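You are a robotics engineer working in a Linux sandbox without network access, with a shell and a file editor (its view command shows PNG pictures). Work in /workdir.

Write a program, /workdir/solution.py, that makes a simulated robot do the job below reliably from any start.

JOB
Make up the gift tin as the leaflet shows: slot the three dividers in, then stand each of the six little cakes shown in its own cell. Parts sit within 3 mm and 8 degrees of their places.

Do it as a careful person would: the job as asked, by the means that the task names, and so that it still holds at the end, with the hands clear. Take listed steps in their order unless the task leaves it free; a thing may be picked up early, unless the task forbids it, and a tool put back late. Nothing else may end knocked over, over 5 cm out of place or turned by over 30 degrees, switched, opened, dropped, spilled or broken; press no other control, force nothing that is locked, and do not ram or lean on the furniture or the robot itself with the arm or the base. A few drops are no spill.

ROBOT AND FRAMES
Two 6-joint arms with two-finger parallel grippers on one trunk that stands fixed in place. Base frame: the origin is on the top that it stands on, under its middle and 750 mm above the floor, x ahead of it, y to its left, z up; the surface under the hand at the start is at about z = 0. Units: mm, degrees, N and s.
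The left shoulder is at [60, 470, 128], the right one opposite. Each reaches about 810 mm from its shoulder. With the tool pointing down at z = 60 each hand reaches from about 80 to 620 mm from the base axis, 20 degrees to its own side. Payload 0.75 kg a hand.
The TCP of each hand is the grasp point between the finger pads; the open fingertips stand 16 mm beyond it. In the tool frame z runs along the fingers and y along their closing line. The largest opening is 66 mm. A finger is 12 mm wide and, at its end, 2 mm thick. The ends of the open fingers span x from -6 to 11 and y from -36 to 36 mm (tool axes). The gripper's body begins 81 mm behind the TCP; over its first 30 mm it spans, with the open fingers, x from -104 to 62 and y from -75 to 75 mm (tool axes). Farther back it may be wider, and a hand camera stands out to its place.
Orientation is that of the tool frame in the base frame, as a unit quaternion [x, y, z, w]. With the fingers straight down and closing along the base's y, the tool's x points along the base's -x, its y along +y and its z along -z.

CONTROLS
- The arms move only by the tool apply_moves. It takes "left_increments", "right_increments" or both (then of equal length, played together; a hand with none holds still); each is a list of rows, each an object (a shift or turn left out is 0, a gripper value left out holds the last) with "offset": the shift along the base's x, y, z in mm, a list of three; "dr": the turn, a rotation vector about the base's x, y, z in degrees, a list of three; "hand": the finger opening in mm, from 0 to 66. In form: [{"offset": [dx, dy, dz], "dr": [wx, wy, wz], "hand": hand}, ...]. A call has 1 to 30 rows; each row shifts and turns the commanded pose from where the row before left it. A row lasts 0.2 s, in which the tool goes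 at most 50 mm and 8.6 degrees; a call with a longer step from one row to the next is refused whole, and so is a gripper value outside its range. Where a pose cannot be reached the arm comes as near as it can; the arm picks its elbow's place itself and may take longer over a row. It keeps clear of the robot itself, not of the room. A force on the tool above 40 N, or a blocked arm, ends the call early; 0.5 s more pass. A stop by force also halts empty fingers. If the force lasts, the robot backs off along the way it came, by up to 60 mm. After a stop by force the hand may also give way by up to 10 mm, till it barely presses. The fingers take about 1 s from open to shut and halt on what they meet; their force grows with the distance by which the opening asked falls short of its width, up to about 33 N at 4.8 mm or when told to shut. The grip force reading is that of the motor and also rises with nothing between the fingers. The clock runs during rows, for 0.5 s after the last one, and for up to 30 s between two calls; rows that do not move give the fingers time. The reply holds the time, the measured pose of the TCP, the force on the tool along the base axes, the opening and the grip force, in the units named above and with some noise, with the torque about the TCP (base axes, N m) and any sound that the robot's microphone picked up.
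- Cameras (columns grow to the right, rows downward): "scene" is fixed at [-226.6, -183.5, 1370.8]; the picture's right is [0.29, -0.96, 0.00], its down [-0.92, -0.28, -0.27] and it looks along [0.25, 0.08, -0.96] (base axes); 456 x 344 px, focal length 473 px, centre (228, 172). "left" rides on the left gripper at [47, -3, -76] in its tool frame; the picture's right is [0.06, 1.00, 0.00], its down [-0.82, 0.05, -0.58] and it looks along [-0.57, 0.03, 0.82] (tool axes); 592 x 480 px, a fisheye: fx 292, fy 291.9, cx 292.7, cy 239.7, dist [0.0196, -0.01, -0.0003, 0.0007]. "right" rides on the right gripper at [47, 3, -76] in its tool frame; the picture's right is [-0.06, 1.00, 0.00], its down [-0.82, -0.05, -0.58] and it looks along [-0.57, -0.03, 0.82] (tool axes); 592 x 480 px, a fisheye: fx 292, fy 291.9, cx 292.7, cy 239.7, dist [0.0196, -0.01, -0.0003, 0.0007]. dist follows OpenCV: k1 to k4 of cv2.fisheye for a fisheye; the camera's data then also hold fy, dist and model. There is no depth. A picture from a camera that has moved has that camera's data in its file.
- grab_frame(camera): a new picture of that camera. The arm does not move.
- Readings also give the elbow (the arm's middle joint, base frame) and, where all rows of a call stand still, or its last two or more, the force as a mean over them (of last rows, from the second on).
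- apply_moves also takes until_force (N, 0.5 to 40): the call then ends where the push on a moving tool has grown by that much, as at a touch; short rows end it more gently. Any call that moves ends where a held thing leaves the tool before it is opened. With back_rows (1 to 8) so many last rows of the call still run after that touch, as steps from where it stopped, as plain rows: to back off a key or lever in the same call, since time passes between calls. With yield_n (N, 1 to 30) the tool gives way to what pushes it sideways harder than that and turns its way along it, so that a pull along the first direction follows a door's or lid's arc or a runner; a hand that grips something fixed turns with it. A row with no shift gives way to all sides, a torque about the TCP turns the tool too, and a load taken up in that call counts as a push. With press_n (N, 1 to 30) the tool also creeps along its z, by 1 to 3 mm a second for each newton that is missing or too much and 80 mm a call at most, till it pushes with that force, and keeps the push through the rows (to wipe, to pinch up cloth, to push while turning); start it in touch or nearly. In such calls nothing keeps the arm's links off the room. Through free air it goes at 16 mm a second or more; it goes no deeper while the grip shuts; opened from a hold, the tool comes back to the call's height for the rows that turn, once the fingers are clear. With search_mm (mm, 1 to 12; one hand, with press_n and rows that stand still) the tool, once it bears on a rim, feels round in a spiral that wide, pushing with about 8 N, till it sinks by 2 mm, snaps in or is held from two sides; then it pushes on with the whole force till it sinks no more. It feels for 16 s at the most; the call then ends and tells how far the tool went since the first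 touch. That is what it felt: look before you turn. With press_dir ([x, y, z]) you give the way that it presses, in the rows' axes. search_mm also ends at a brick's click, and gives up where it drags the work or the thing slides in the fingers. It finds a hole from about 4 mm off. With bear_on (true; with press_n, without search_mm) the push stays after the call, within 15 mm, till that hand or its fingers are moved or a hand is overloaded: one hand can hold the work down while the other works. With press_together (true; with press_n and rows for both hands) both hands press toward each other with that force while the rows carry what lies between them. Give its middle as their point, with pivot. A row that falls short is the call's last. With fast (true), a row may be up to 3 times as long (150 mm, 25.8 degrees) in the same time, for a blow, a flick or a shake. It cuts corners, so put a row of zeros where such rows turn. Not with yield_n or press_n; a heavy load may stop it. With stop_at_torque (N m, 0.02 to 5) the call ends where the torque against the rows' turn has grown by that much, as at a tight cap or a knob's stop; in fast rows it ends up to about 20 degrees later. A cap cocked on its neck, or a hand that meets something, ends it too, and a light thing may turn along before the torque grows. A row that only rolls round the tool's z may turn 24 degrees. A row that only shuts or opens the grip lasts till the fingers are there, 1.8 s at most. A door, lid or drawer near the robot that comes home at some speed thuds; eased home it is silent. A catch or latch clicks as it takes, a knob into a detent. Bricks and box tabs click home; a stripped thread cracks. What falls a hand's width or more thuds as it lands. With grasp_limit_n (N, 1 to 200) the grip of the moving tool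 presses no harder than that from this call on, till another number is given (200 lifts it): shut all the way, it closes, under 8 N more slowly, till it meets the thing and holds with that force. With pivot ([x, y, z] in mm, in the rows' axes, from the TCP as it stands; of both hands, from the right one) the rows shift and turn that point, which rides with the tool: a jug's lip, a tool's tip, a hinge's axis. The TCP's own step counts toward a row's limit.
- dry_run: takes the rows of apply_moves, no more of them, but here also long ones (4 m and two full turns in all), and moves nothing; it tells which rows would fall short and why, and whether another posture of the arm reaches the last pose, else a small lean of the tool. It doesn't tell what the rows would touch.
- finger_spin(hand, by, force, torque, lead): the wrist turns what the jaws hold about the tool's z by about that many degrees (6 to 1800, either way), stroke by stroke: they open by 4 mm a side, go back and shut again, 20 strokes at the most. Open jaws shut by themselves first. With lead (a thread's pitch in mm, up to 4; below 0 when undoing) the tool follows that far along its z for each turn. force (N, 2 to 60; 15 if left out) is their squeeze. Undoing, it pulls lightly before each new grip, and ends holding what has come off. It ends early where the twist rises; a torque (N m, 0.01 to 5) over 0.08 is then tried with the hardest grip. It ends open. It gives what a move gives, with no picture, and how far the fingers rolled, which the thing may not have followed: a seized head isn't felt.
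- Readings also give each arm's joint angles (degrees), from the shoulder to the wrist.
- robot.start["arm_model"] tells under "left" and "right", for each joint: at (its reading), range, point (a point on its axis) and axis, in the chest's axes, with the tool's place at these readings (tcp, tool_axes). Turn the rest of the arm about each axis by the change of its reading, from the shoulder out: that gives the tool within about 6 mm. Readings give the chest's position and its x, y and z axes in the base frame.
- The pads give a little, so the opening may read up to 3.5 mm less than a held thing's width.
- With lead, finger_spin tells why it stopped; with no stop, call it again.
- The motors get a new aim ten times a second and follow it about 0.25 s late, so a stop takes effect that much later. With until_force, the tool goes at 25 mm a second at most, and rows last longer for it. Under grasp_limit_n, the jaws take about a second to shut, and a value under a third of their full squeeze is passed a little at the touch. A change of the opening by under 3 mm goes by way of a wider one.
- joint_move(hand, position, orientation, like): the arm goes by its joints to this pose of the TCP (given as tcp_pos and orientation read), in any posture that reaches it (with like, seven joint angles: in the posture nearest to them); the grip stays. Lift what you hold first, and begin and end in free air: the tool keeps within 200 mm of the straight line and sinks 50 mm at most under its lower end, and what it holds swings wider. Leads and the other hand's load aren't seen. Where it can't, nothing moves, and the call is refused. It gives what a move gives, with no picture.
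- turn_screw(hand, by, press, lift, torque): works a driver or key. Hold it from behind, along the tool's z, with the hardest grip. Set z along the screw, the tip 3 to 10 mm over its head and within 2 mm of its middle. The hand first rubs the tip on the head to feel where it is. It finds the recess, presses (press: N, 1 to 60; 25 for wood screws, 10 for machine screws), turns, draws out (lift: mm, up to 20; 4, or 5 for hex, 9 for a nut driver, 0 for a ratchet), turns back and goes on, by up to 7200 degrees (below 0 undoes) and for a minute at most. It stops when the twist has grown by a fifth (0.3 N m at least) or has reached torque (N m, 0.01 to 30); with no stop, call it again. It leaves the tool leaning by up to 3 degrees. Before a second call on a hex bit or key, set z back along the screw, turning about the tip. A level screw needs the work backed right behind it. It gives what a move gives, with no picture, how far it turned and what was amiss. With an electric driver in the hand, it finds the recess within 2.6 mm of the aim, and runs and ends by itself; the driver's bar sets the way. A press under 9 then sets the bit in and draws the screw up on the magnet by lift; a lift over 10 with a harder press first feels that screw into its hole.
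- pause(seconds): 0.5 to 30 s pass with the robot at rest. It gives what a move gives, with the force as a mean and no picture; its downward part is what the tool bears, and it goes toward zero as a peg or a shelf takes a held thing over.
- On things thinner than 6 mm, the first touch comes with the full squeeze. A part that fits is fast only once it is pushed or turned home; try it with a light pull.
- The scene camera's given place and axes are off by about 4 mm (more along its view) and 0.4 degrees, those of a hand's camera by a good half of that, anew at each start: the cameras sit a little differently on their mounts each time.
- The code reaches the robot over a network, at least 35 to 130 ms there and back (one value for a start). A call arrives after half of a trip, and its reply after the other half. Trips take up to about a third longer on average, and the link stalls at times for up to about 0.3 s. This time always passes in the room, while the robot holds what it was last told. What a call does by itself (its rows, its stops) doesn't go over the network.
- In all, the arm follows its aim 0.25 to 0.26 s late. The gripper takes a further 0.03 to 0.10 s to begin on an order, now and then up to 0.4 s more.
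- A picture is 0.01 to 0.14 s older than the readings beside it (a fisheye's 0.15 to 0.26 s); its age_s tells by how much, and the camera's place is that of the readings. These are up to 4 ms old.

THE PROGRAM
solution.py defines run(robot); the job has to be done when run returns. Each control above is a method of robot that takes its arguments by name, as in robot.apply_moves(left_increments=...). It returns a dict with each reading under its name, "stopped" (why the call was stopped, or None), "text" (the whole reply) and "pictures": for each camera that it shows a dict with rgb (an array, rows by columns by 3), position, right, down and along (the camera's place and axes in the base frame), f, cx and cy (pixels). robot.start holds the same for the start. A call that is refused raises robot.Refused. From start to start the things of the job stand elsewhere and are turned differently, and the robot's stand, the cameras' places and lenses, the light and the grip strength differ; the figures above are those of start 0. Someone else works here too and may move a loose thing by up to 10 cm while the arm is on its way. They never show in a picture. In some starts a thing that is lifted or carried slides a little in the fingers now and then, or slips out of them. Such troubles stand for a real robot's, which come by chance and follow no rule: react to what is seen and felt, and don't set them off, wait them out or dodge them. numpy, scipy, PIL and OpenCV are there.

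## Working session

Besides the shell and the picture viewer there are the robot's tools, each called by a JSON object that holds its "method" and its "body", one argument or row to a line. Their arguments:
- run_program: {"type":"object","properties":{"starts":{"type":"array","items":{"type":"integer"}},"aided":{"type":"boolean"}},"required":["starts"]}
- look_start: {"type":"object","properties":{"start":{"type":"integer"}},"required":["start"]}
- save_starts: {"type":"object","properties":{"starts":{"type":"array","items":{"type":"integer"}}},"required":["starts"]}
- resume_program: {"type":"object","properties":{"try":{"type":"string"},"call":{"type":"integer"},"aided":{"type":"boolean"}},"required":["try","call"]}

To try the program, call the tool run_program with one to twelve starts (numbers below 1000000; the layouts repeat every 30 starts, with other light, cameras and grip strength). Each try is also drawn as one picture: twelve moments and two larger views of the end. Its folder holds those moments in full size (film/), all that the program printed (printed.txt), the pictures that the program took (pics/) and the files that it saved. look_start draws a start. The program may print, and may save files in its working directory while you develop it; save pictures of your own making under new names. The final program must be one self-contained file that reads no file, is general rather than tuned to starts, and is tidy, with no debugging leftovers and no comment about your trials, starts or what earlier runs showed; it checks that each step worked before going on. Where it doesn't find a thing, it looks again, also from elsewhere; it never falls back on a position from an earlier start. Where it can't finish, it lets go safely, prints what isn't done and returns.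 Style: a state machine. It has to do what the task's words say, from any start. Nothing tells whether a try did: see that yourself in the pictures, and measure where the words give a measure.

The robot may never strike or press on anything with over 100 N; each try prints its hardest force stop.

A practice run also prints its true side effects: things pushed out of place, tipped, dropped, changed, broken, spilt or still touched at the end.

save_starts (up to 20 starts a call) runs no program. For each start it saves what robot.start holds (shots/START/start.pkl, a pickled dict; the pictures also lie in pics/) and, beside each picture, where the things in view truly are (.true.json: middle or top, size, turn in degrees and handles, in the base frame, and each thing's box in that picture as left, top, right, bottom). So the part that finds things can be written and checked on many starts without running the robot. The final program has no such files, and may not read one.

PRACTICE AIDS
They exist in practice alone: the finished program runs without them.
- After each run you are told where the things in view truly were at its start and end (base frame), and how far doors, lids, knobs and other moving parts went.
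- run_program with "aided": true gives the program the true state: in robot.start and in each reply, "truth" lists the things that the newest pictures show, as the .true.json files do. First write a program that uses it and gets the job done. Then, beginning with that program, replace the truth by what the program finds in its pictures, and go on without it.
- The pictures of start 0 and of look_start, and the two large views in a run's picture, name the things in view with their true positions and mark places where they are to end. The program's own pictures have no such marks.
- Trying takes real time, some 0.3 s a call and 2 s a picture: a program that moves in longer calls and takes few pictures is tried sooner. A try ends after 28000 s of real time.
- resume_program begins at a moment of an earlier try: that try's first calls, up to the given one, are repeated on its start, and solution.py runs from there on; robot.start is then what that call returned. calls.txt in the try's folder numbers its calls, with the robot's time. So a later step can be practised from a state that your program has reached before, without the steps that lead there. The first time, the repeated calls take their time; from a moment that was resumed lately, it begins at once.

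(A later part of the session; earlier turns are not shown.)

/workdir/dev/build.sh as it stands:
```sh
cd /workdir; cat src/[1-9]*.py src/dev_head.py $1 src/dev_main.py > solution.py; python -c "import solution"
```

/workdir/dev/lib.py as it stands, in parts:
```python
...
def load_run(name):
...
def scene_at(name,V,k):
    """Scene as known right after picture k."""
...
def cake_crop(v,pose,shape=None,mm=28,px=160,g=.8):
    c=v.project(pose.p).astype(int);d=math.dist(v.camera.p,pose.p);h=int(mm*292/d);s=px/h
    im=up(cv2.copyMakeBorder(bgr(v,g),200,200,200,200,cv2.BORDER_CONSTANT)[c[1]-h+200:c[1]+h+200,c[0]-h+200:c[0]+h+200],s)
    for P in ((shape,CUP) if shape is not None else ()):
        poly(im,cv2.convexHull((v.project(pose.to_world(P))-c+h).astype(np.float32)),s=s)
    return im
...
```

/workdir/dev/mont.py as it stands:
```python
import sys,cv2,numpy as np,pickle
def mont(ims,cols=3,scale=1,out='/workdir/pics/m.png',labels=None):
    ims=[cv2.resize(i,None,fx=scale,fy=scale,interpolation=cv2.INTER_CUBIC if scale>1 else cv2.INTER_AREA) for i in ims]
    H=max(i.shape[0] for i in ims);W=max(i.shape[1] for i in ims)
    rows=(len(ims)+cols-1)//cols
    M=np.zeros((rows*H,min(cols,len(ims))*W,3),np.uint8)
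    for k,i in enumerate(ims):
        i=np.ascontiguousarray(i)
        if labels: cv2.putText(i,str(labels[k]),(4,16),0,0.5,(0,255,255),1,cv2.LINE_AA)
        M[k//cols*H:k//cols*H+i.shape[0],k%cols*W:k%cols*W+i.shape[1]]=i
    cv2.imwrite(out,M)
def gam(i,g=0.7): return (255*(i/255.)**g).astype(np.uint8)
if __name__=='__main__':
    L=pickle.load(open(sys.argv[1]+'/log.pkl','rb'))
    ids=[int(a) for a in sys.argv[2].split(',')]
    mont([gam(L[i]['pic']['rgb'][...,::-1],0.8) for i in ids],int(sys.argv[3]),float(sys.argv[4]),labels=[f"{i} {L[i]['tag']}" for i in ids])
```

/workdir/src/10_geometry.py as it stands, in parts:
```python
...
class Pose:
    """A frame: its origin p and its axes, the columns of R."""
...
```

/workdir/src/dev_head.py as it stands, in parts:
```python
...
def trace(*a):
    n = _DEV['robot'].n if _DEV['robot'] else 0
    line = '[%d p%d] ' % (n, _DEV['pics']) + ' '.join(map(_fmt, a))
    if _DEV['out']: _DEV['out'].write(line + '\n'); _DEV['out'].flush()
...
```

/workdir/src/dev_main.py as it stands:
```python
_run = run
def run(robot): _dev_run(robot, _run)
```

{"method": "run_program", "body": {
  "starts": [2,5,12],
  "aided": true
}}

```text
start 2: the program ran to its end; ended at 1166 s after 490 calls; force stops 0; side effects: petit pink broken; picture: runs/038_start2/film.png
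truly, at the start (base frame, mm): long divider middle [290.0, 170.0, 21.0], turned -180.0 degrees; short divider middle [290.0, 220.0, 21.0], turned -180.0 degrees; short divider middle [290.0, 270.0, 21.0], turned -180.0 degrees; pink fondant cake middle [92.0, -85.0, 16.0], turned 102.0 degrees; chocolate truffle middle [304.0, -183.0, 25.0], turned 12.0 degrees; green macaron middle [193.0, -3.0, 23.0], turned 158.0 degrees; lemon fondant cake middle [362.0, -272.0, 24.0], turned 90.0 degrees; raspberry dome middle [274.0, -124.0, 24.0], turned -92.0 degrees; coconut ball middle [395.0, -26.0, 25.0], turned -5.0 degrees; apricot dome middle [362.0, -140.0, 24.0], turned 72.0 degrees; purple macaron middle [218.0, -140.0, 23.0], turned 90.0 degrees; gift tin middle [290.0, 5.0, 22.0], turned -90.0 degrees; blue pastry board middle [290.0, 5.0, 9.0], turned -90.0 degrees; gift tin leaflet middle [570.0, -23.0, 133.0], turned -92.0 degrees
truly, at the end (base frame, mm): long divider middle [291.0, 3.0, 25.0], turned 90.0 degrees; short divider middle [291.0, -26.0, 25.0], turned 180.0 degrees; short divider middle [291.0, 32.0, 25.0], turned 180.0 degrees; pink fondant cake middle [320.0, 63.0, 28.0], turned -30.0 degrees; chocolate truffle middle [214.0, -236.0, 25.0], turned 51.0 degrees; green macaron middle [193.0, -3.0, 23.0], turned 158.0 degrees; lemon fondant cake middle [362.0, -272.0, 24.0], turned 90.0 degrees; raspberry dome middle [274.0, -124.0, 24.0], turned -92.0 degrees; coconut ball middle [395.0, -26.0, 25.0], turned -5.0 degrees; purple macaron middle [218.0, -140.0, 23.0], turned 90.0 degrees; apricot dome middle [362.0, -140.0, 24.0], turned 72.0 degrees
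set_down: injected drop
set_down: injected drop
pick: the chocolate truffle is no longer where it was
pick: the chocolate truffle is no longer where it was
carry: right arm: stopped in row 9 (right hand): the held thing left the tool; the commanded pose is now the measured one
Not done: chocolate truffle, green macaron, lemon fondant, raspberry dome, coconut ball

start 5: the program ran to its end; ended at 1087 s after 362 calls; force stops 0; side effects: petit pink broken; picture: runs/038_start5/film.png
truly, at the start (base frame, mm): long divider middle [190.0, 170.0, 21.0], turned -180.0 degrees; short divider middle [190.0, 220.0, 21.0], turned -180.0 degrees; short divider middle [190.0, 270.0, 21.0], turned -180.0 degrees; pink fondant cake middle [293.0, -46.0, 24.0], turned 119.0 degrees; chocolate truffle middle [295.0, 29.0, 25.0], turned 20.0 degrees; green macaron middle [262.0, -206.0, 23.0], turned 81.0 degrees; lemon fondant cake middle [204.0, -200.0, 24.0], turned -158.0 degrees; raspberry dome middle [69.0, -104.0, 24.0], turned 87.0 degrees; coconut ball middle [190.0, -272.0, 25.0], turned 99.0 degrees; apricot dome middle [262.0, -140.0, 24.0], turned 72.0 degrees; gift tin leaflet middle [457.0, 64.0, 133.0], turned -87.0 degrees; gift tin middle [190.0, 5.0, 22.0], turned -90.0 degrees; blue pastry board middle [190.0, 5.0, 9.0], turned -90.0 degrees; purple macaron middle [118.0, -140.0, 23.0], turned 90.0 degrees
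truly, at the end (base frame, mm): long divider middle [190.0, 5.0, 25.0], turned 90.0 degrees; short divider middle [190.0, 34.0, 25.0], turned 180.0 degrees; short divider middle [190.0, -25.0, 25.0], turned 180.0 degrees; pink fondant cake middle [213.0, 52.0, 25.0], turned -7.0 degrees; chocolate truffle middle [295.0, 29.0, 25.0], turned 20.0 degrees; green macaron middle [262.0, -206.0, 23.0], turned 81.0 degrees; lemon fondant cake middle [204.0, -200.0, 24.0], turned -158.0 degrees; raspberry dome middle [69.0, -104.0, 24.0], turned 87.0 degrees; coconut ball middle [190.0, -272.0, 25.0], turned 99.0 degrees; apricot dome middle [262.0, -140.0, 24.0], turned 72.0 degrees; purple macaron middle [118.0, -140.0, 23.0], turned 90.0 degrees; gift tin leaflet middle [457.0, 64.0, 133.0], turned -87.0 degrees
truly, parts that move: light switch rocker turns from -7 (shut) to 7 (open) degrees: 7 at the start, 7 to 7 on the way, 7 at the end
set_down: out of the right arm's reach
drag: left arm: stopped in row 6 (left hand): the held thing left the tool; the commanded pose is now the measured one
Not done: pink fondant, chocolate truffle, green macaron, lemon fondant, raspberry dome, coconut ball

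start 12: the program ran to its end; ended at 1286 s after 553 calls; force stops 0; side effects: petit pink broken; petit green broken; picture: runs/038_start12/film.png
truly, at the start (base frame, mm): long divider middle [290.0, 70.0, 21.0], turned -180.0 degrees; short divider middle [290.0, 120.0, 21.0], turned -180.0 degrees; short divider middle [290.0, 170.0, 21.0], turned -180.0 degrees; pink fondant cake middle [218.0, -372.0, 24.0], turned 108.0 degrees; chocolate truffle middle [105.0, -237.0, 17.0], turned -12.0 degrees; green macaron middle [261.0, -290.0, 23.0], turned 102.0 degrees; lemon fondant cake middle [331.0, -309.0, 24.0], turned 71.0 degrees; raspberry dome middle [166.0, -189.0, 24.0], turned -156.0 degrees; coconut ball middle [290.0, -372.0, 25.0], turned 99.0 degrees; apricot dome middle [362.0, -240.0, 24.0], turned 72.0 degrees; purple macaron middle [218.0, -240.0, 23.0], turned 90.0 degrees; gift tin middle [290.0, -95.0, 22.0], turned -90.0 degrees; door lever middle [726.0, 711.0, 271.0], turned to -0.0 degrees (shut 0.0, open 40.0); blue pastry board middle [290.0, -95.0, 9.0], turned -90.0 degrees; gift tin leaflet middle [569.0, -149.0, 133.0], turned -91.0 degrees
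truly, at the end (base frame, mm): long divider middle [288.0, -97.0, 25.0], turned 90.0 degrees; short divider middle [288.0, -126.0, 25.0], turned 0.0 degrees; short divider middle [287.0, -67.0, 25.0], turned 0.0 degrees; pink fondant cake middle [317.0, -37.0, 28.0], turned -26.0 degrees; chocolate truffle middle [316.0, -97.0, 29.0], turned 40.0 degrees; green macaron middle [-9050.0, 14650.0, -60735.0], turned 12.0 degrees; lemon fondant cake middle [331.0, -309.0, 24.0], turned 71.0 degrees; raspberry dome middle [166.0, -189.0, 24.0], turned -156.0 degrees; coconut ball middle [290.0, -372.0, 25.0], turned 99.0 degrees; purple macaron middle [218.0, -240.0, 23.0], turned 90.0 degrees; apricot dome middle [362.0, -240.0, 24.0], turned 72.0 degrees; gift tin middle [288.0, -96.0, 22.0], turned -90.0 degrees; blue pastry board middle [290.0, -95.0, 9.0], turned -90.0 degrees; gift tin leaflet middle [569.0, -149.0, 133.0], turned -91.0 degrees
truly, parts that move: door lever turns from 0 (shut) to 40 (open) degrees: -0 at the start, -0 to -0 on the way, -0 at the end
set_down: injected drop
pick: out of the right arm's reach
set_down: injected drop
set_down: injected drop
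carry: the green macaron did not come along
find: the green macaron is nowhere to be seen
find: the green macaron is nowhere to be seen
Not done: green macaron, lemon fondant, raspberry dome, coconut ball
```

```bash
cd /workdir && sh dev/build.sh; for n in 5 2; do echo == $n; awk '/STATE FIND pink/{f=1} f' runs/038_start$n/trace.txt | grep "STATE [DSG]\|TROUBLE\|PLAN\|GRIP [0-9]\|MISFIT\|TRUE\|INJECT\|TEXT\|SEATED" | grep -v "NEXT_PART\|CHECK_FIT" | cut -c1-150 | head -75; done
```

```text
== 5
[151 p48] MISFIT pink fondant 131.49 <73.7 -108.8 -3.9 y29.0 t0.0>
[151 p48] PLAN right <297.2 -45.2 32.1 y-151.7 t180.0> 48 <225.2 63.0 36.0 y179.3 t180.0> <222.1 63.0 28.0 y-0.7 t0.0>
[161 p49] GRIP 28.70 2.90 [-0.5 0.2 -0.5 -0.0 0.1 0.0]
[163 p49] STATE SET_DOWN pink fondant
[164 p49] INJECT pink fondant [-24.4 15.2 0.0] [12.0 15.1 0.0]
[165 p49] TROUBLE out of the right arm's reach
[169 p49] STATE SET_DOWN pink fondant
[170 p50]    TRUE pink fondant cake [214 72 28] 80 98
[176 p51]    TRUE long divider [190 4 25] 90 0
[176 p51]    TRUE short divider [190 34 25] 180 3
[176 p51]    TRUE short divider [189 -25 25] 180 0
[176 p51]    TRUE gift tin [190 4 22] -90 0
[181 p52]    TRUE pink fondant cake [215 72 28] 80 98
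[181 p52] SEATED [0.1 0.9 3.2 0.6 -0.1 0.0] 3.35
[187 p53]    TRUE pink fondant cake [214 69 28] 81 98
[189 p54] MISFIT pink fondant 34.88 <-4.8 7.4 0.8 y171.8 t92.7>
[189 p54] PLAN left <218.2 70.5 54.5 y170.9 t180.0> 48 <222.9 63.1 54.5 y170.9 t180.0> <223.3 63.0 28.8 y170.9 t92.7>
[199 p56] GRIP 19.20 3.00 [-0.8 0.5 -0.4 -0.0 0.2 0.2]
[199 p56] STATE DRAG pink fondant
[200 p56] TEXT stopped in row 6 (left hand): the held thing left the tool; the commanded pose is now the measured one
[200 p56] TROUBLE left arm: stopped in row 6 (left hand): the held thing left the tool; the commanded pose is now the measured one
[207 p57]    TRUE pink fondant cake [213 51 25] 53 97
[209 p58] MISFIT pink fondant 37.01 <-9.2 -11.8 -0.3 y177.2 t98.6>
[209 p58] PLAN left <213.2 51.4 55.7 y176.4 t180.0> 48 <222.6 63.2 55.7 y176.4 t180.0> <222.9 63.1 27.7 y176.4 t98.6>
[217 p59] GRIP 0.00 14.40 [0.1 0.4 -0.4 0.2 0.0 -0.1]
[217 p59] STATE DRAG pink fondant
[225 p61] MISFIT pink fondant 36.35 <-8.9 -12.9 -0.2 y178.7 t96.9>
[225 p61] PLAN left <213.6 49.9 55.7 y177.9 t180.0> 48 <222.7 62.7 55.7 y177.9 t180.0> <223.1 62.6 27.8 y177.9 t96.9>
[233 p62] GRIP 0.00 3.50 [-0.6 -0.3 -0.7 -0.0 0.1 0.0]
[233 p62] STATE DRAG pink fondant
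[241 p64] MISFIT pink fondant 36.33 <-8.6 -12.3 -0.4 y176.4 t96.8>
[241 p64] PLAN left <213.8 51.0 55.5 y175.6 t180.0> 48 <222.6 63.2 55.5 y175.6 t180.0> <223.0 63.2 27.6 y175.6 t96.8>
[247 p65] GRIP 0.00 4.40 [1.1 0.2 -0.9 0.2 -0.1 -0.3]
[247 p65] STATE DRAG pink fondant
[255 p67] MISFIT pink fondant 35.03 <-8.4 -12.1 -0.2 y-176.1 t93.3>
[255 p67] PLAN left <214.2 50.6 55.6 y-176.9 t180.0> 48 <222.7 62.6 55.6 y-176.9 t180.0> <223.1 62.6 27.8 y-176.9 t93.3>
[261 p68] GRIP 0.00 1.20 [0.2 0.7 1.0 0.2 -0.1 -0.1]
[261 p68] STATE DRAG pink fondant
[267 p69]    TRUE long divider [190 3 25] 90 0
[267 p69]    TRUE short divider [191 32 25] 180 0
[267 p69]    TRUE short divider [190 -26 25] 179 0
[267 p69]    TRUE pink fondant cake [213 50 25] 19 99
[267 p69]    TRUE gift tin [190 3 22] -90 0
[269 p70] MISFIT pink fondant 35.84 <-7.9 -11.9 -0.4 y176.2 t95.5>
[269 p70] PLAN left <214.8 49.8 55.4 y175.3 t180.0> 48 <222.9 61.6 55.4 y175.3 t180.0> <223.3 61.5 27.6 y175.3 t95.5>
[275 p71] GRIP 0.00 6.70 [-1.2 0.9 -0.2 0.2 -0.0 -0.2]
[275 p71] STATE DRAG pink fondant
[281 p72]    TRUE short divider [190 34 25] 180 0
[281 p72]    TRUE pink fondant cake [213 52 25] -8 100
[283 p73] MISFIT pink fondant 36.81 <-8.3 -12.3 -0.5 y174.1 t98.0>
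[283 p73] PLAN left <214.2 50.6 55.5 y173.2 t180.0> 48 <222.7 62.8 55.5 y173.2 t180.0> <223.1 62.7 27.5 y173.2 t98.0>
[290 p74] GRIP 0.00 3.30 [0.4 0.2 -0.0 0.1 -0.0 0.1]
[290 p74] STATE DRAG pink fondant
[298 p76] MISFIT pink fondant 37.46 <-8.3 -11.6 -0.3 y174.4 t99.7>
[298 p76] PLAN left <214.1 51.5 55.8 y173.5 t180.0> 48 <222.5 62.9 55.8 y173.5 t180.0> <222.9 62.9 27.7 y173.5 t99.7>
[305 p77] GRIP 0.00 4.20 [0.8 -0.9 -0.1 -0.2 -0.2 -0.0]
[305 p77] STATE DRAG pink fondant
[311 p78]    TRUE pink fondant cake [213 52 25] -7 100
[313 p79] MISFIT pink fondant 36.52 <-8.4 -11.6 -0.1 y172.8 t97.1>
[313 p79] PLAN left <213.8 51.8 55.8 y172.0 t180.0> 48 <222.4 63.3 55.8 y172.0 t180.0> <222.8 63.2 27.9 y172.0 t97.1>
[321 p80] GRIP 0.00 3.80 [0.9 -0.5 -0.2 -0.2 -0.1 -0.2]
[321 p80] STATE DRAG pink fondant
[329 p82] MISFIT pink fondant 37.38 <-8.4 -11.6 -0.3 y173.3 t99.4>
[329 p82] PLAN left <213.9 51.7 55.8 y172.4 t180.0> 48 <222.5 63.1 55.8 y172.4 t180.0> <222.8 63.1 27.7 y172.4 t99.4>
[337 p83] GRIP 0.00 3.80 [-0.4 -0.6 -0.1 -0.2 -0.0 -0.0]
[337 p83] STATE DRAG pink fondant
[345 p85] MISFIT pink fondant 37.45 <-8.4 -11.5 -0.2 y174.2 t99.7>
[345 p85] PLAN left <214.0 51.9 55.9 y173.3 t180.0> 48 <222.5 63.3 55.9 y173.3 t180.0> <222.8 63.2 27.8 y173.3 t99.7>
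[352 p86] GRIP 0.00 22.10 [-0.8 1.1 -0.2 0.1 0.1 -0.1]
[352 p86] STATE DRAG pink fondant
[360 p88] MISFIT pink fondant 37.52 <-8.4 -11.4 -0.4 y174.1 t99.9>
[360 p88] STATE GIVE_UP pink fondant
== 2
[151 p46] MISFIT pink fondant 272.59 <-229.9 -146.0 -12.2 y12.4 t0.0>
[151 p46] PLAN left <93.3 -74.0 23.8 y-167.4 t180.0> 48 <322.9 72.0 36.0 y-179.8 t180.0> <319.8 72.0 28.0 y0.2 t0.0>
[161 p47] GRIP 29.30 3.00 [0.0 -0.3 0.6 -0.0 -0.3 -0.1]
[163 p47] STATE SET_DOWN pink fondant
[164 p47] INJECT pink fondant [7.3 -8.7 0.0] [5.4 -6.8 0.0]
[167 p47] TROUBLE injected drop
[169 p48]    TRUE pink fondant cake [315 63 28] 89 0
[178 p51] MISFIT pink fondant 24.45 <-5.4 0.8 0.2 y-65.2 t0.0>
[178 p51] PLAN left <314.9 72.8 36.6 y-170.1 t165.0> 35 <320.3 71.9 36.4 y75.1 t165.0> <320.4 71.9 28.0 y-179.9 t0.0>
[187 p53] GRIP 22.40 1.60 [0.0 0.3 -0.3 0.0 0.1 0.4]
[189 p53] STATE SET_DOWN pink fondant
[190 p54]    TRUE pink fondant cake [321 64 68] -24 1
[195 p55]    TRUE pink fondant cake [320 64 34] -24 0
[198 p56]    TRUE pink fondant cake [321 65 28] -24 0
[198 p56] SEATED [-0.6 0.1 -0.7 0.1 0.1 0.2] 0.91
[203 p57]    TRUE short divider [292 -26 25] 180 0
[203 p57]    TRUE short divider [292 32 25] -180 0
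[203 p57]    TRUE pink fondant cake [322 65 28] -24 0
[205 p58] MISFIT pink fondant 2.21 <1.0 2.0 0.1 y-2.7 t0.0>
[205 p58] PLAN left <325.0 74.1 36.1 y177.3 t180.0> 35 <324.1 72.3 36.0 y180.0 t180.0> <321.0 72.3 28.0 y-0.0 t0.0>
[213 p59] GRIP 23.90 0.80 [1.1 0.0 -1.1 0.0 -0.1 -0.1]
[215 p59] STATE SET_DOWN pink fondant
[216 p60]    TRUE short divider [291 -25 25] -180 0
[216 p60]    TRUE short divider [291 33 25] -180 0
[216 p60]    TRUE pink fondant cake [318 61 68] -61 0
[216 p60]    TRUE gift tin [291 4 22] -90 0
[221 p61]    TRUE pink fondant cake [320 60 34] -62 0
[224 p62]    TRUE pink fondant cake [319 61 28] -62 0
[224 p62] SEATED [-0.1 0.4 -0.5 0.2 0.1 -0.2] 0.65
[229 p63]    TRUE long divider [291 2 25] 90 0
[229 p63]    TRUE short divider [291 -27 25] -180 2
[229 p63]    TRUE short divider [291 32 25] -180 3
[229 p63]    TRUE pink fondant cake [319 60 28] -62 0
[231 p64] MISFIT pink fondant 12.33 <-0.9 -2.4 -0.1 y-32.9 t0.0>
[231 p64] PLAN left <320.1 69.4 36.3 y42.0 t165.0> 35 <321.0 71.8 36.4 y74.9 t165.0> <321.0 71.8 28.0 y-0.1 t0.0>
[246 p67] GRIP 23.60 2.30 [-0.1 0.5 -1.6 -0.1 -0.0 0.1]
[248 p67] STATE SET_DOWN pink fondant
[249 p68]    TRUE pink fondant cake [322 64 68] -27 0
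[256 p69]    TRUE pink fondant cake [321 65 35] -27 0
[259 p70]    TRUE pink fondant cake [321 65 28] -28 0
[259 p70] SEATED [1.0 1.0 -0.1 0.0 -0.0 1.1] 1.45
[262 p71]    TRUE pink fondant cake [321 64 28] -28 0
[262 p71] SEATED [1.1 0.6 -0.1 -0.1 -0.2 1.3] 1.24
[265 p72]    TRUE pink fondant cake [320 62 28] -30 0
[265 p72] SEATED [0.3 -1.3 -0.1 -0.3 0.1 0.9] 1.34
[268 p73] SEATED [-0.1 -0.9 -0.1 -0.2 0.1 0.8] 0.90
[273 p74] MISFIT pink fondant 0.42 <-0.0 0.4 -0.2 y-0.6 t0.0>
[279 p76] MISFIT chocolate truffle 186.85 <-16.9 -186.0 -4.1 y0.0 t0.0>
[279 p76] PLAN right <305.2 -170.4 35.4 y-120.0 t180.0> 52 <322.9 15.2 39.5 y-135.0 t180.0> <320.7 13.0 28.0 y-15.0 t0.0>
[285 p77] GRIP 32.70 4.10 [0.3 0.2 -0.2 0.0 -0.2 -0.0]
[287 p77] STATE SET_DOWN chocolate truffle
[288 p77] INJECT chocolate truffle [-26.0 -0.9 0.0] [5.2 -14.3 0.0]
[291 p77] TROUBLE injected drop
[294 p78]    TRUE short divider [291 33 25] 180 0
[294 p78]    TRUE chocolate truffle [262 13 28] 113 107
[303 p81] MISFIT chocolate truffle 58.20 <-57.1 11.1 0.2 y26.6 t113.3>
[303 p81] PLAN right <263.1 26.9 43.7 y-78.5 t180.0> 39 <261.2 15.7 43.7 y-78.5 t180.0> <261.8 12.7 28.2 y26.5 t113.3>
[315 p83] TROUBLE the chocolate truffle is no longer where it was
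[324 p85] MISFIT chocolate truffle 58.33 <-57.1 11.7 1.0 y25.5 t113.8>
[324 p85] PLAN left <263.6 24.2 40.9 y100.4 t165.0> 39 <113.2 174.8 28.9 y172.0 t180.0> <110.1 175.3 17.4 y122.9 t116.9>
[328 p86] TROUBLE the chocolate truffle is no longer where it was
[336 p88] MISFIT chocolate truffle 58.38 <-57.2 11.6 0.9 y21.8 t112.5>
[336 p88] PLAN left <263.6 24.2 40.8 y96.8 t165.0> 39 <129.8 -64.8 29.1 y105.0 t165.0> <129.8 -64.8 17.2 y30.0 t112.5>
[345 p89] GRIP 35.00 12.60 [-0.7 1.7 -0.4 0.2 0.2 -0.1]
[347 p89] STATE SET_DOWN chocolate truffle
[348 p90]    TRUE long divider [291 3 25] 90 2
[348 p90]    TRUE short divider [291 -26 25] 180 0
[348 p90]    TRUE short divider [291 32 25] 180 1
[348 p90]    TRUE pink fondant cake [320 63 28] -30 0
[348 p90]    TRUE chocolate truffle [124 -75 67] 121 112
[353 p90] SEATED [0.3 -2.5 0.0 -0.3 0.0 0.1] 51.56
[360 p91]    TRUE chocolate truffle [130 -78 15] 122 111
[362 p92] MISFIT chocolate truffle 204.94 <-188.4 -80.0 -11.0 y29.6 t116.8>
[362 p92] PLAN right <129.3 -68.8 28.5 y29.5 t180.0> 52 <192.2 -263.3 36.9 y-150.0 t180.0> <189.5 -264.8 25.4 y-150.0 t116.8>
[370 p93] GRIP 32.70 4.00 [0.3 -0.4 0.5 -0.2 -0.1 0.1]
```

```bash
cd /workdir && cat > dev/t.py <<'E'
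exec(open("/workdir/dev/lib.py").read())
ims=[]
for name,ks in (('038_start2',(46,47,48,50,51,52,53,54,58,74)),('038_start5',(49,50,53,54,57))):
    calls,V=load_run(name)
    for k in ks:
        sc=scene_at(name,V,min(k+1,51) if name[-1]=='2' and 48<=k<=51 else k);p=sc.by['pink fondant'].pose
        if name[-1]=='2' and 48<=k<=51: p=Pose((314.5,72.8,28))
        if name[-1]=='5' and 50<=k<=54: p=Pose((218,70,28))
        ims.append(cake_crop(V[k],p,None,36,125))
mont(ims,5)
E
python dev/t.py;  awk '/STATE FIND pink/{f=1} f' runs/038_start12/trace.txt | grep "STATE [DG]\|TROUBLE\|PLAN\|GRIP [0-9]\|MISFIT\|TRUE [pcg]\|INJECT\|TEXT" | grep -v "NEXT_PART\|CHECK_FIT" | cut -c1-150 | head -95
```

```text
[202 p61] MISFIT pink fondant 349.88 <-100.6 -335.1 -4.3 y18.3 t0.0>
[202 p61] PLAN right <226.2 -366.7 31.7 y-161.5 t180.0> 48 <326.0 -32.3 36.0 y-179.9 t180.0> <322.9 -32.3 28.0 y0.1 t0.0>
[210 p62] GRIP 28.60 3.40 [-0.3 0.4 -0.7 -0.0 -0.0 0.5]
[213 p62] INJECT pink fondant [-26.5 18.4 0.0] [-11.4 9.0 0.0]
[216 p62] TROUBLE injected drop
[219 p63]    TRUE pink fondant cake [311 -35 28] 92 0
[227 p66] MISFIT pink fondant 27.88 <-6.3 3.5 0.2 y-74.4 t0.0>
[227 p66] PLAN right <319.8 -29.2 36.2 y-179.2 t180.0> 35 <323.8 -29.7 36.0 y-104.8 t180.0> <323.0 -32.7 28.0 y0.2 t0.0>
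[237 p68] TROUBLE out of the right arm's reach
[246 p70] MISFIT pink fondant 26.77 <-6.1 1.7 0.1 y-71.4 t0.0>
[246 p70] PLAN right <313.9 -31.5 36.1 y18.8 t180.0> 35 <322.9 -29.1 36.0 y-89.8 t180.0> <322.9 -32.2 28.0 y-179.8 t0.0>
[254 p71] GRIP 23.90 8.80 [-0.0 1.3 -0.8 0.2 -0.3 0.3]
[257 p72]    TRUE pink fondant cake [317 -37 68] -26 1
[265 p73]    TRUE pink fondant cake [317 -37 33] -26 0
[270 p74]    TRUE pink fondant cake [317 -37 28] -26 0
[275 p75] MISFIT pink fondant 0.80 <-0.1 0.5 -0.1 y2.1 t0.0>
[279 p77] MISFIT chocolate truffle 256.17 <-213.7 -140.6 -12.9 y-0.3 t0.0>
[279 p77] PLAN right <110.8 -230.2 26.6 y-105.0 t180.0> 52 <325.1 -89.2 39.5 y-134.7 t180.0> <322.9 -91.4 28.0 y-29.7 t0.0>
[291 p79] GRIP 30.70 2.50 [-0.1 -0.3 -1.0 -0.2 -0.0 -0.3]
[294 p79] INJECT chocolate truffle [-12.8 24.2 0.0] [-3.2 -9.1 0.0]
[297 p79] TROUBLE injected drop
[300 p80]    TRUE chocolate truffle [320 -99 27] 96 111
[308 p83] MISFIT chocolate truffle 44.26 <1.2 -0.5 1.4 y116.9 t118.0>
[308 p83] PLAN right <322.5 -88.9 40.9 y-62.6 t180.0> 39 <138.0 -88.6 29.0 y-150.0 t180.0> <135.3 -90.1 17.5 y30.0 t118.0>
[316 p84] GRIP 32.80 4.40 [-0.3 0.0 -0.0 -0.1 0.2 -0.1]
[319 p85]    TRUE chocolate truffle [130 -99 66] 8 111
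[328 p86]    TRUE chocolate truffle [128 -97 15] 9 111
[330 p87] MISFIT chocolate truffle 187.77 <-187.5 0.9 -10.9 y30.8 t116.6>
[330 p87] PLAN right <132.3 -93.0 28.6 y31.1 t180.0> 52 <75.5 -207.1 28.9 y-90.0 t180.0> <75.5 -210.2 17.4 y-90.0 t116.6>
[336 p88] GRIP 32.50 5.80 [0.4 0.4 0.3 -0.2 -0.0 -0.3]
[339 p89]    TRUE chocolate truffle [71 -210 70] -111 110
[350 p90]    TRUE chocolate truffle [72 -213 15] -113 111
[352 p91] MISFIT chocolate truffle 272.36 <-245.4 -117.5 -11.1 y-87.2 t114.5>
[352 p91] PLAN right <76.4 -206.8 28.4 y-87.0 t180.0> 52 <95.5 -247.1 28.8 y-90.0 t180.0> <95.5 -250.2 17.3 y-90.0 t114.5>
[360 p92] GRIP 32.50 4.80 [-0.1 -0.2 0.2 -0.1 -0.0 -0.2]
[363 p93]    TRUE chocolate truffle [93 -252 68] -116 111
[372 p94]    TRUE chocolate truffle [92 -254 15] -115 111
[374 p95] MISFIT chocolate truffle 276.68 <-226.5 -158.5 -11.7 y-94.1 t111.9>
[374 p95] PLAN right <96.3 -241.9 24.0 y-93.9 t145.0> 52 <128.7 -93.9 29.0 y-150.0 t125.0> <135.3 -90.1 19.9 y30.0 t21.9>
[382 p97] GRIP 32.50 5.50 [0.7 0.0 0.0 -0.1 -0.0 0.1]
[385 p98]    TRUE chocolate truffle [128 -94 66] 40 22
[393 p99]    TRUE chocolate truffle [127 -100 17] 40 0
[395 p100] MISFIT chocolate truffle 190.68 <-190.3 -2.3 -12.1 y-0.4 t0.0>
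[395 p100] PLAN right <133.9 -92.4 27.4 y-135.0 t180.0> 52 <324.1 -88.7 39.5 y-134.6 t180.0> <322.0 -90.9 28.0 y0.4 t0.0>
[401 p101] GRIP 31.70 4.30 [-0.6 0.4 -0.9 -0.2 -0.0 -0.0]
[404 p102]    TRUE chocolate truffle [319 -98 69] 40 1
[413 p103]    TRUE chocolate truffle [316 -97 35] 40 2
[416 p104]    TRUE chocolate truffle [316 -97 29] 40 1
[421 p105]    TRUE chocolate truffle [316 -97 29] 40 0
[421 p105] MISFIT chocolate truffle 0.72 <-0.7 -0.1 -0.1 y-0.3 t0.0>
[425 p107] MISFIT green macaron 146.38 <-57.6 -134.5 -4.2 y-0.3 t0.0>
[425 p107] PLAN right <268.4 -283.0 35.3 y-135.0 t180.0> 52 <325.3 -152.6 39.5 y135.3 t180.0> <323.1 -150.4 28.0 y-89.7 t0.0>
[431 p108] GRIP 30.90 3.50 [0.0 0.2 -1.8 -0.2 0.2 -0.1]
[434 p108] INJECT green macaron [-12.9 -29.1 0.0] [0.4 0.3 0.0]
[435 p108] TEXT heard: crash
[437 p108] TROUBLE injected drop
[440 p109]    TRUE green macaron [-9050 14650 -60735] 12 0
[450 p113] MISFIT green macaron 59.69 <8.9 -58.9 -3.6 y107.7 t93.8>
[450 p113] PLAN right <336.6 -215.7 33.5 y123.1 t155.0> 52 <128.7 -93.9 28.8 y-150.0 t125.0> <135.3 -90.1 19.7 y31.0 t20.4>
[457 p114] GRIP 10.40 4.40 [-0.8 -0.2 -0.9 -0.2 0.0 -0.0]
[459 p115] TROUBLE the green macaron did not come along
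[506 p134] TROUBLE the green macaron is nowhere to be seen
[552 p151] TROUBLE the green macaron is nowhere to be seen
[552 p151] STATE GIVE_UP green macaron
```

View /workdir/pics/m.png

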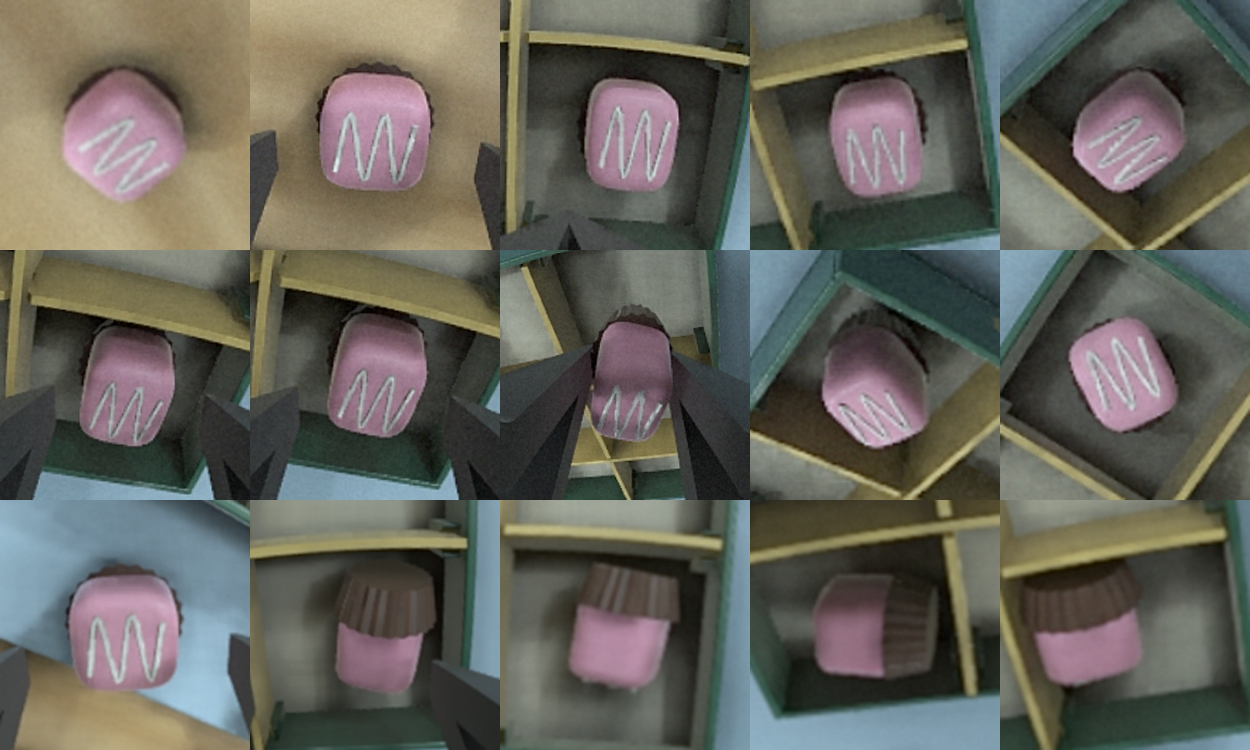

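```bash
cd /workdir && cat > dev/slips.py <<'E'
import glob,re
for f in sorted(glob.glob('/workdir/runs/*/trace.txt')):
    L=open(f).read().split('\n')
    if any('INJECT' in l for l in L): continue
    st=None
    for i,l in enumerate(L):
        m=re.search(r'STATE (\w+) (\w+ \w+)',l)
        if m: st=m.groups()
        if 'TROUBLE' in l and ('left the tool' in l or 'not in the fingers' in l or 'come along' in l):
            t=next((x for x in L[i:] if 'TRUE '+st[1] in x),'');g=next((x for x in L[i::-1] if '] GRIP' in x),'')
            mf=next((x for x in L[i:] if 'MISFIT '+st[1] in x),'')
            print(f.split('/')[-2],*st,g.split()[0],g.split()[3],l.split()[0],re.findall(r'row \d+|come along|not in',l),t.split(st[1])[-1],mf.split(st[1])[-1])
E
python dev/slips.py; ls runs | wc -l
```

```text
012_start1 SET_DOWN pink fondant [189 27.90 [195 ['row 3']  cake [216 57 28] -90 0  12.10 <-5.0 0.9 4.9 y1.6 t32.2>
014_start1 PICK pink fondant [115 1.40 [156 ['row 2']  cake [203 -204 24] -56 0  270.90 <-17.0 -270.3 -3.9 y33.6 t0.0>
014_start1 PICK pink fondant [115 1.40 [169 ['row 2']  cake [202 -205 24] -56 0  272.15 <-18.2 -271.5 -3.9 y35.0 t0.0>
014_start1 PICK pink fondant [115 1.40 [183 ['row 2']  cake [202 -204 24] -56 0  271.98 <-18.6 -271.3 -3.9 y33.4 t0.0>
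014_start1 PICK pink fondant [115 1.40 [197 ['row 2']  cake [202 -204 24] -56 0  271.37 <-18.4 -270.7 -3.9 y34.2 t0.0>
014_start1 PICK pink fondant [115 1.40 [211 ['row 2']  cake [204 -205 24] -57 0  272.47 <-16.6 -271.9 -3.8 y32.3 t0.0>
014_start12 PICK pink fondant [151 1.30 [196 ['row 2']  cake [218 -371 66] 107 0  353.10 <-101.3 -338.2 -4.1 y19.0 t0.0>
014_start12 PICK lemon fondant [278 32.80 [306 ['row 2']  cake [330 -308 24] 71 0  282.00 <70.4 -273.0 -3.9 y-19.3 t0.0>
014_start12 CARRY coconut ball [502 29.90 [503 ['row 1']  [258 -155 65] -13 0 
014_start13 CARRY pink fondant [159 30.30 [160 ['row 1']  cake [226 -133 24] -73 0  206.06 <-145.6 -145.8 -3.9 y16.2 t0.0>
014_start13 CARRY pink fondant [159 30.30 [163 ['come along']  cake [225 -136 24] -74 0  206.06 <-145.6 -145.8 -3.9 y16.2 t0.0>
014_start13 CARRY pink fondant [176 30.30 [177 ['row 1']  cake [225 -136 24] -74 0  2.23 <-2.2 0.1 0.1 y-1.1 t0.0>
014_start13 CARRY pink fondant [205 30.00 [206 ['row 1']  cake [368 14 61] -91 1  1.35 <-1.3 -0.1 0.1 y-0.7 t0.0>
014_start2 CARRY pink fondant [155 29.60 [156 ['row 1']  cake [92 -84 16] 102 0  270.40 <-226.6 -147.0 -12.0 y13.3 t0.0>
014_start2 CARRY pink fondant [155 29.60 [159 ['come along']  cake [91 -83 16] 102 0  270.40 <-226.6 -147.0 -12.0 y13.3 t0.0>
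014_start2 CARRY pink fondant [179 30.00 [181 ['come along']  cake [91 -83 16] 102 0  270.14 <-226.7 -146.5 -12.1 y15.2 t0.0>
014_start2 CARRY pink fondant [200 28.50 [202 ['come along']  cake [91 -80 16] 96 0  270.64 <-227.4 -146.2 -12.1 y15.0 t0.0>
014_start2 CARRY pink fondant [222 30.00 [224 ['come along']  cake [91 -76 16] 95 0  269.63 <-227.8 -143.8 -12.1 y7.1 t0.0>
014_start2 CARRY pink fondant [244 33.10 [246 ['come along']  
014_start2 GIVE_UP pink fondant [244 33.10 [248 ['come along']  
016_start2 CARRY pink fondant [285 23.20 [286 ['row 8']  cake [81 -91 16] 91 0  283.74 <-237.7 -154.5 -12.0 y1.9 t0.0>
016_start7 CARRY pink fondant [163 29.10 [164 ['row 3']  cake [370 14 58] -95 1  0.36 <0.3 0.1 0.0 y-0.3 t0.0>
016_start7 CARRY coconut ball [474 33.00 [475 ['row 7']  [340 -322 25] 95 0  220.83 <27.0 -219.1 -3.1 y-0.1 t0.0>
024_start14 CARRY pink fondant [154 33.20 [156 ['row 27']  cake [123 -226 24] -124 102  308.32 <-96.3 -292.9 -3.8 y15.8 t97.8>
024_start14 CARRY pink fondant [154 33.20 [158 ['come along']  cake [123 -226 24] -123 102  308.32 <-96.3 -292.9 -3.8 y15.8 t97.8>
024_start2 CARRY chocolate truffle [210 30.40 [211 ['row 9']  [309 -185 25] 19 0  189.88 <-12.5 -189.4 -4.1 y-0.2 t0.0>
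027_start6 CARRY pink fondant [152 29.00 [154 ['row 13']  cake [319 62 28] 88 0  1.63 <-0.0 -1.6 0.0 y-1.4 t0.0>
028_start1 CARRY coconut ball [380 32.60 [382 ['row 10']  [192 -202 24] 1 111  150.14 <32.4 -146.6 -3.0 y104.5 t113.3>
028_start1 CARRY coconut ball [380 32.60 [384 ['come along']  [192 -211 67] 107 110  150.14 <32.4 -146.6 -3.0 y104.5 t113.3>
028_start1 GIVE_UP coconut ball [423 33.00 [460 ['row 6']  
028_start12 CARRY raspberry dome [394 31.70 [396 ['row 20']  [258 -96 28] 87 0  2.50 <-2.2 -1.2 -0.0 y-0.5 t0.0>
028_start12 CARRY raspberry dome [394 31.70 [398 ['come along']  [260 -95 67] -3 0  2.50 <-2.2 -1.2 -0.0 y-0.5 t0.0>
028_start7 CARRY raspberry dome [322 31.60 [323 ['row 9']  [306 -250 24] 56 0  205.42 <-5.5 -205.3 -3.7 y-0.2 t0.0>
028_start8 CARRY lemon fondant [352 29.00 [353 ['row 3']  cake [207 -34 56] 100 1  0.76 <0.4 -0.7 -0.1 y1.5 t0.0>
031_start16 SET_DOWN raspberry dome [304 31.60 [311 ['row 5']  [164 0 64] 77 0  1.28 <-1.2 -0.4 -0.0 y0.4 t0.0>
033_start1 CARRY chocolate truffle [199 33.00 [201 ['row 9']  [171 -69 28] 144 154 
033_start25 SET_DOWN pink fondant [154 29.80 [162 ['row 5']  cake [372 9 60] -88 0  1.55 <-0.0 -1.5 0.1 y0.4 t0.0>
033_start27 CARRY coconut ball [371 32.80 [373 ['row 8']  [246 -214 26] 40 73  114.11 <32.4 -109.4 -2.1 y44.5 t71.0>
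035_start1 SET_DOWN chocolate truffle [208 33.00 [212 ['row 4']  [232 -3 29] -146 0  13.50 <11.7 -6.7 -0.2 y-0.4 t0.0>
035_start1 DRAG chocolate truffle [229 17.30 [230 ['row 4']  [231 -2 29] -147 0  12.58 <11.0 -6.2 0.1 y-0.4 t0.0>
035_start1 CARRY raspberry dome [420 31.30 [422 ['row 2']  [87 -63 24] -97 0  100.11 <-75.0 -66.2 -3.9 y-0.3 t0.0>
037_start14 CARRY pink fondant [160 29.80 [162 ['row 7']  cake [112 -109 26] -55 72  203.92 <-106.7 -173.8 -1.4 y-159.6 t71.3>
111
```

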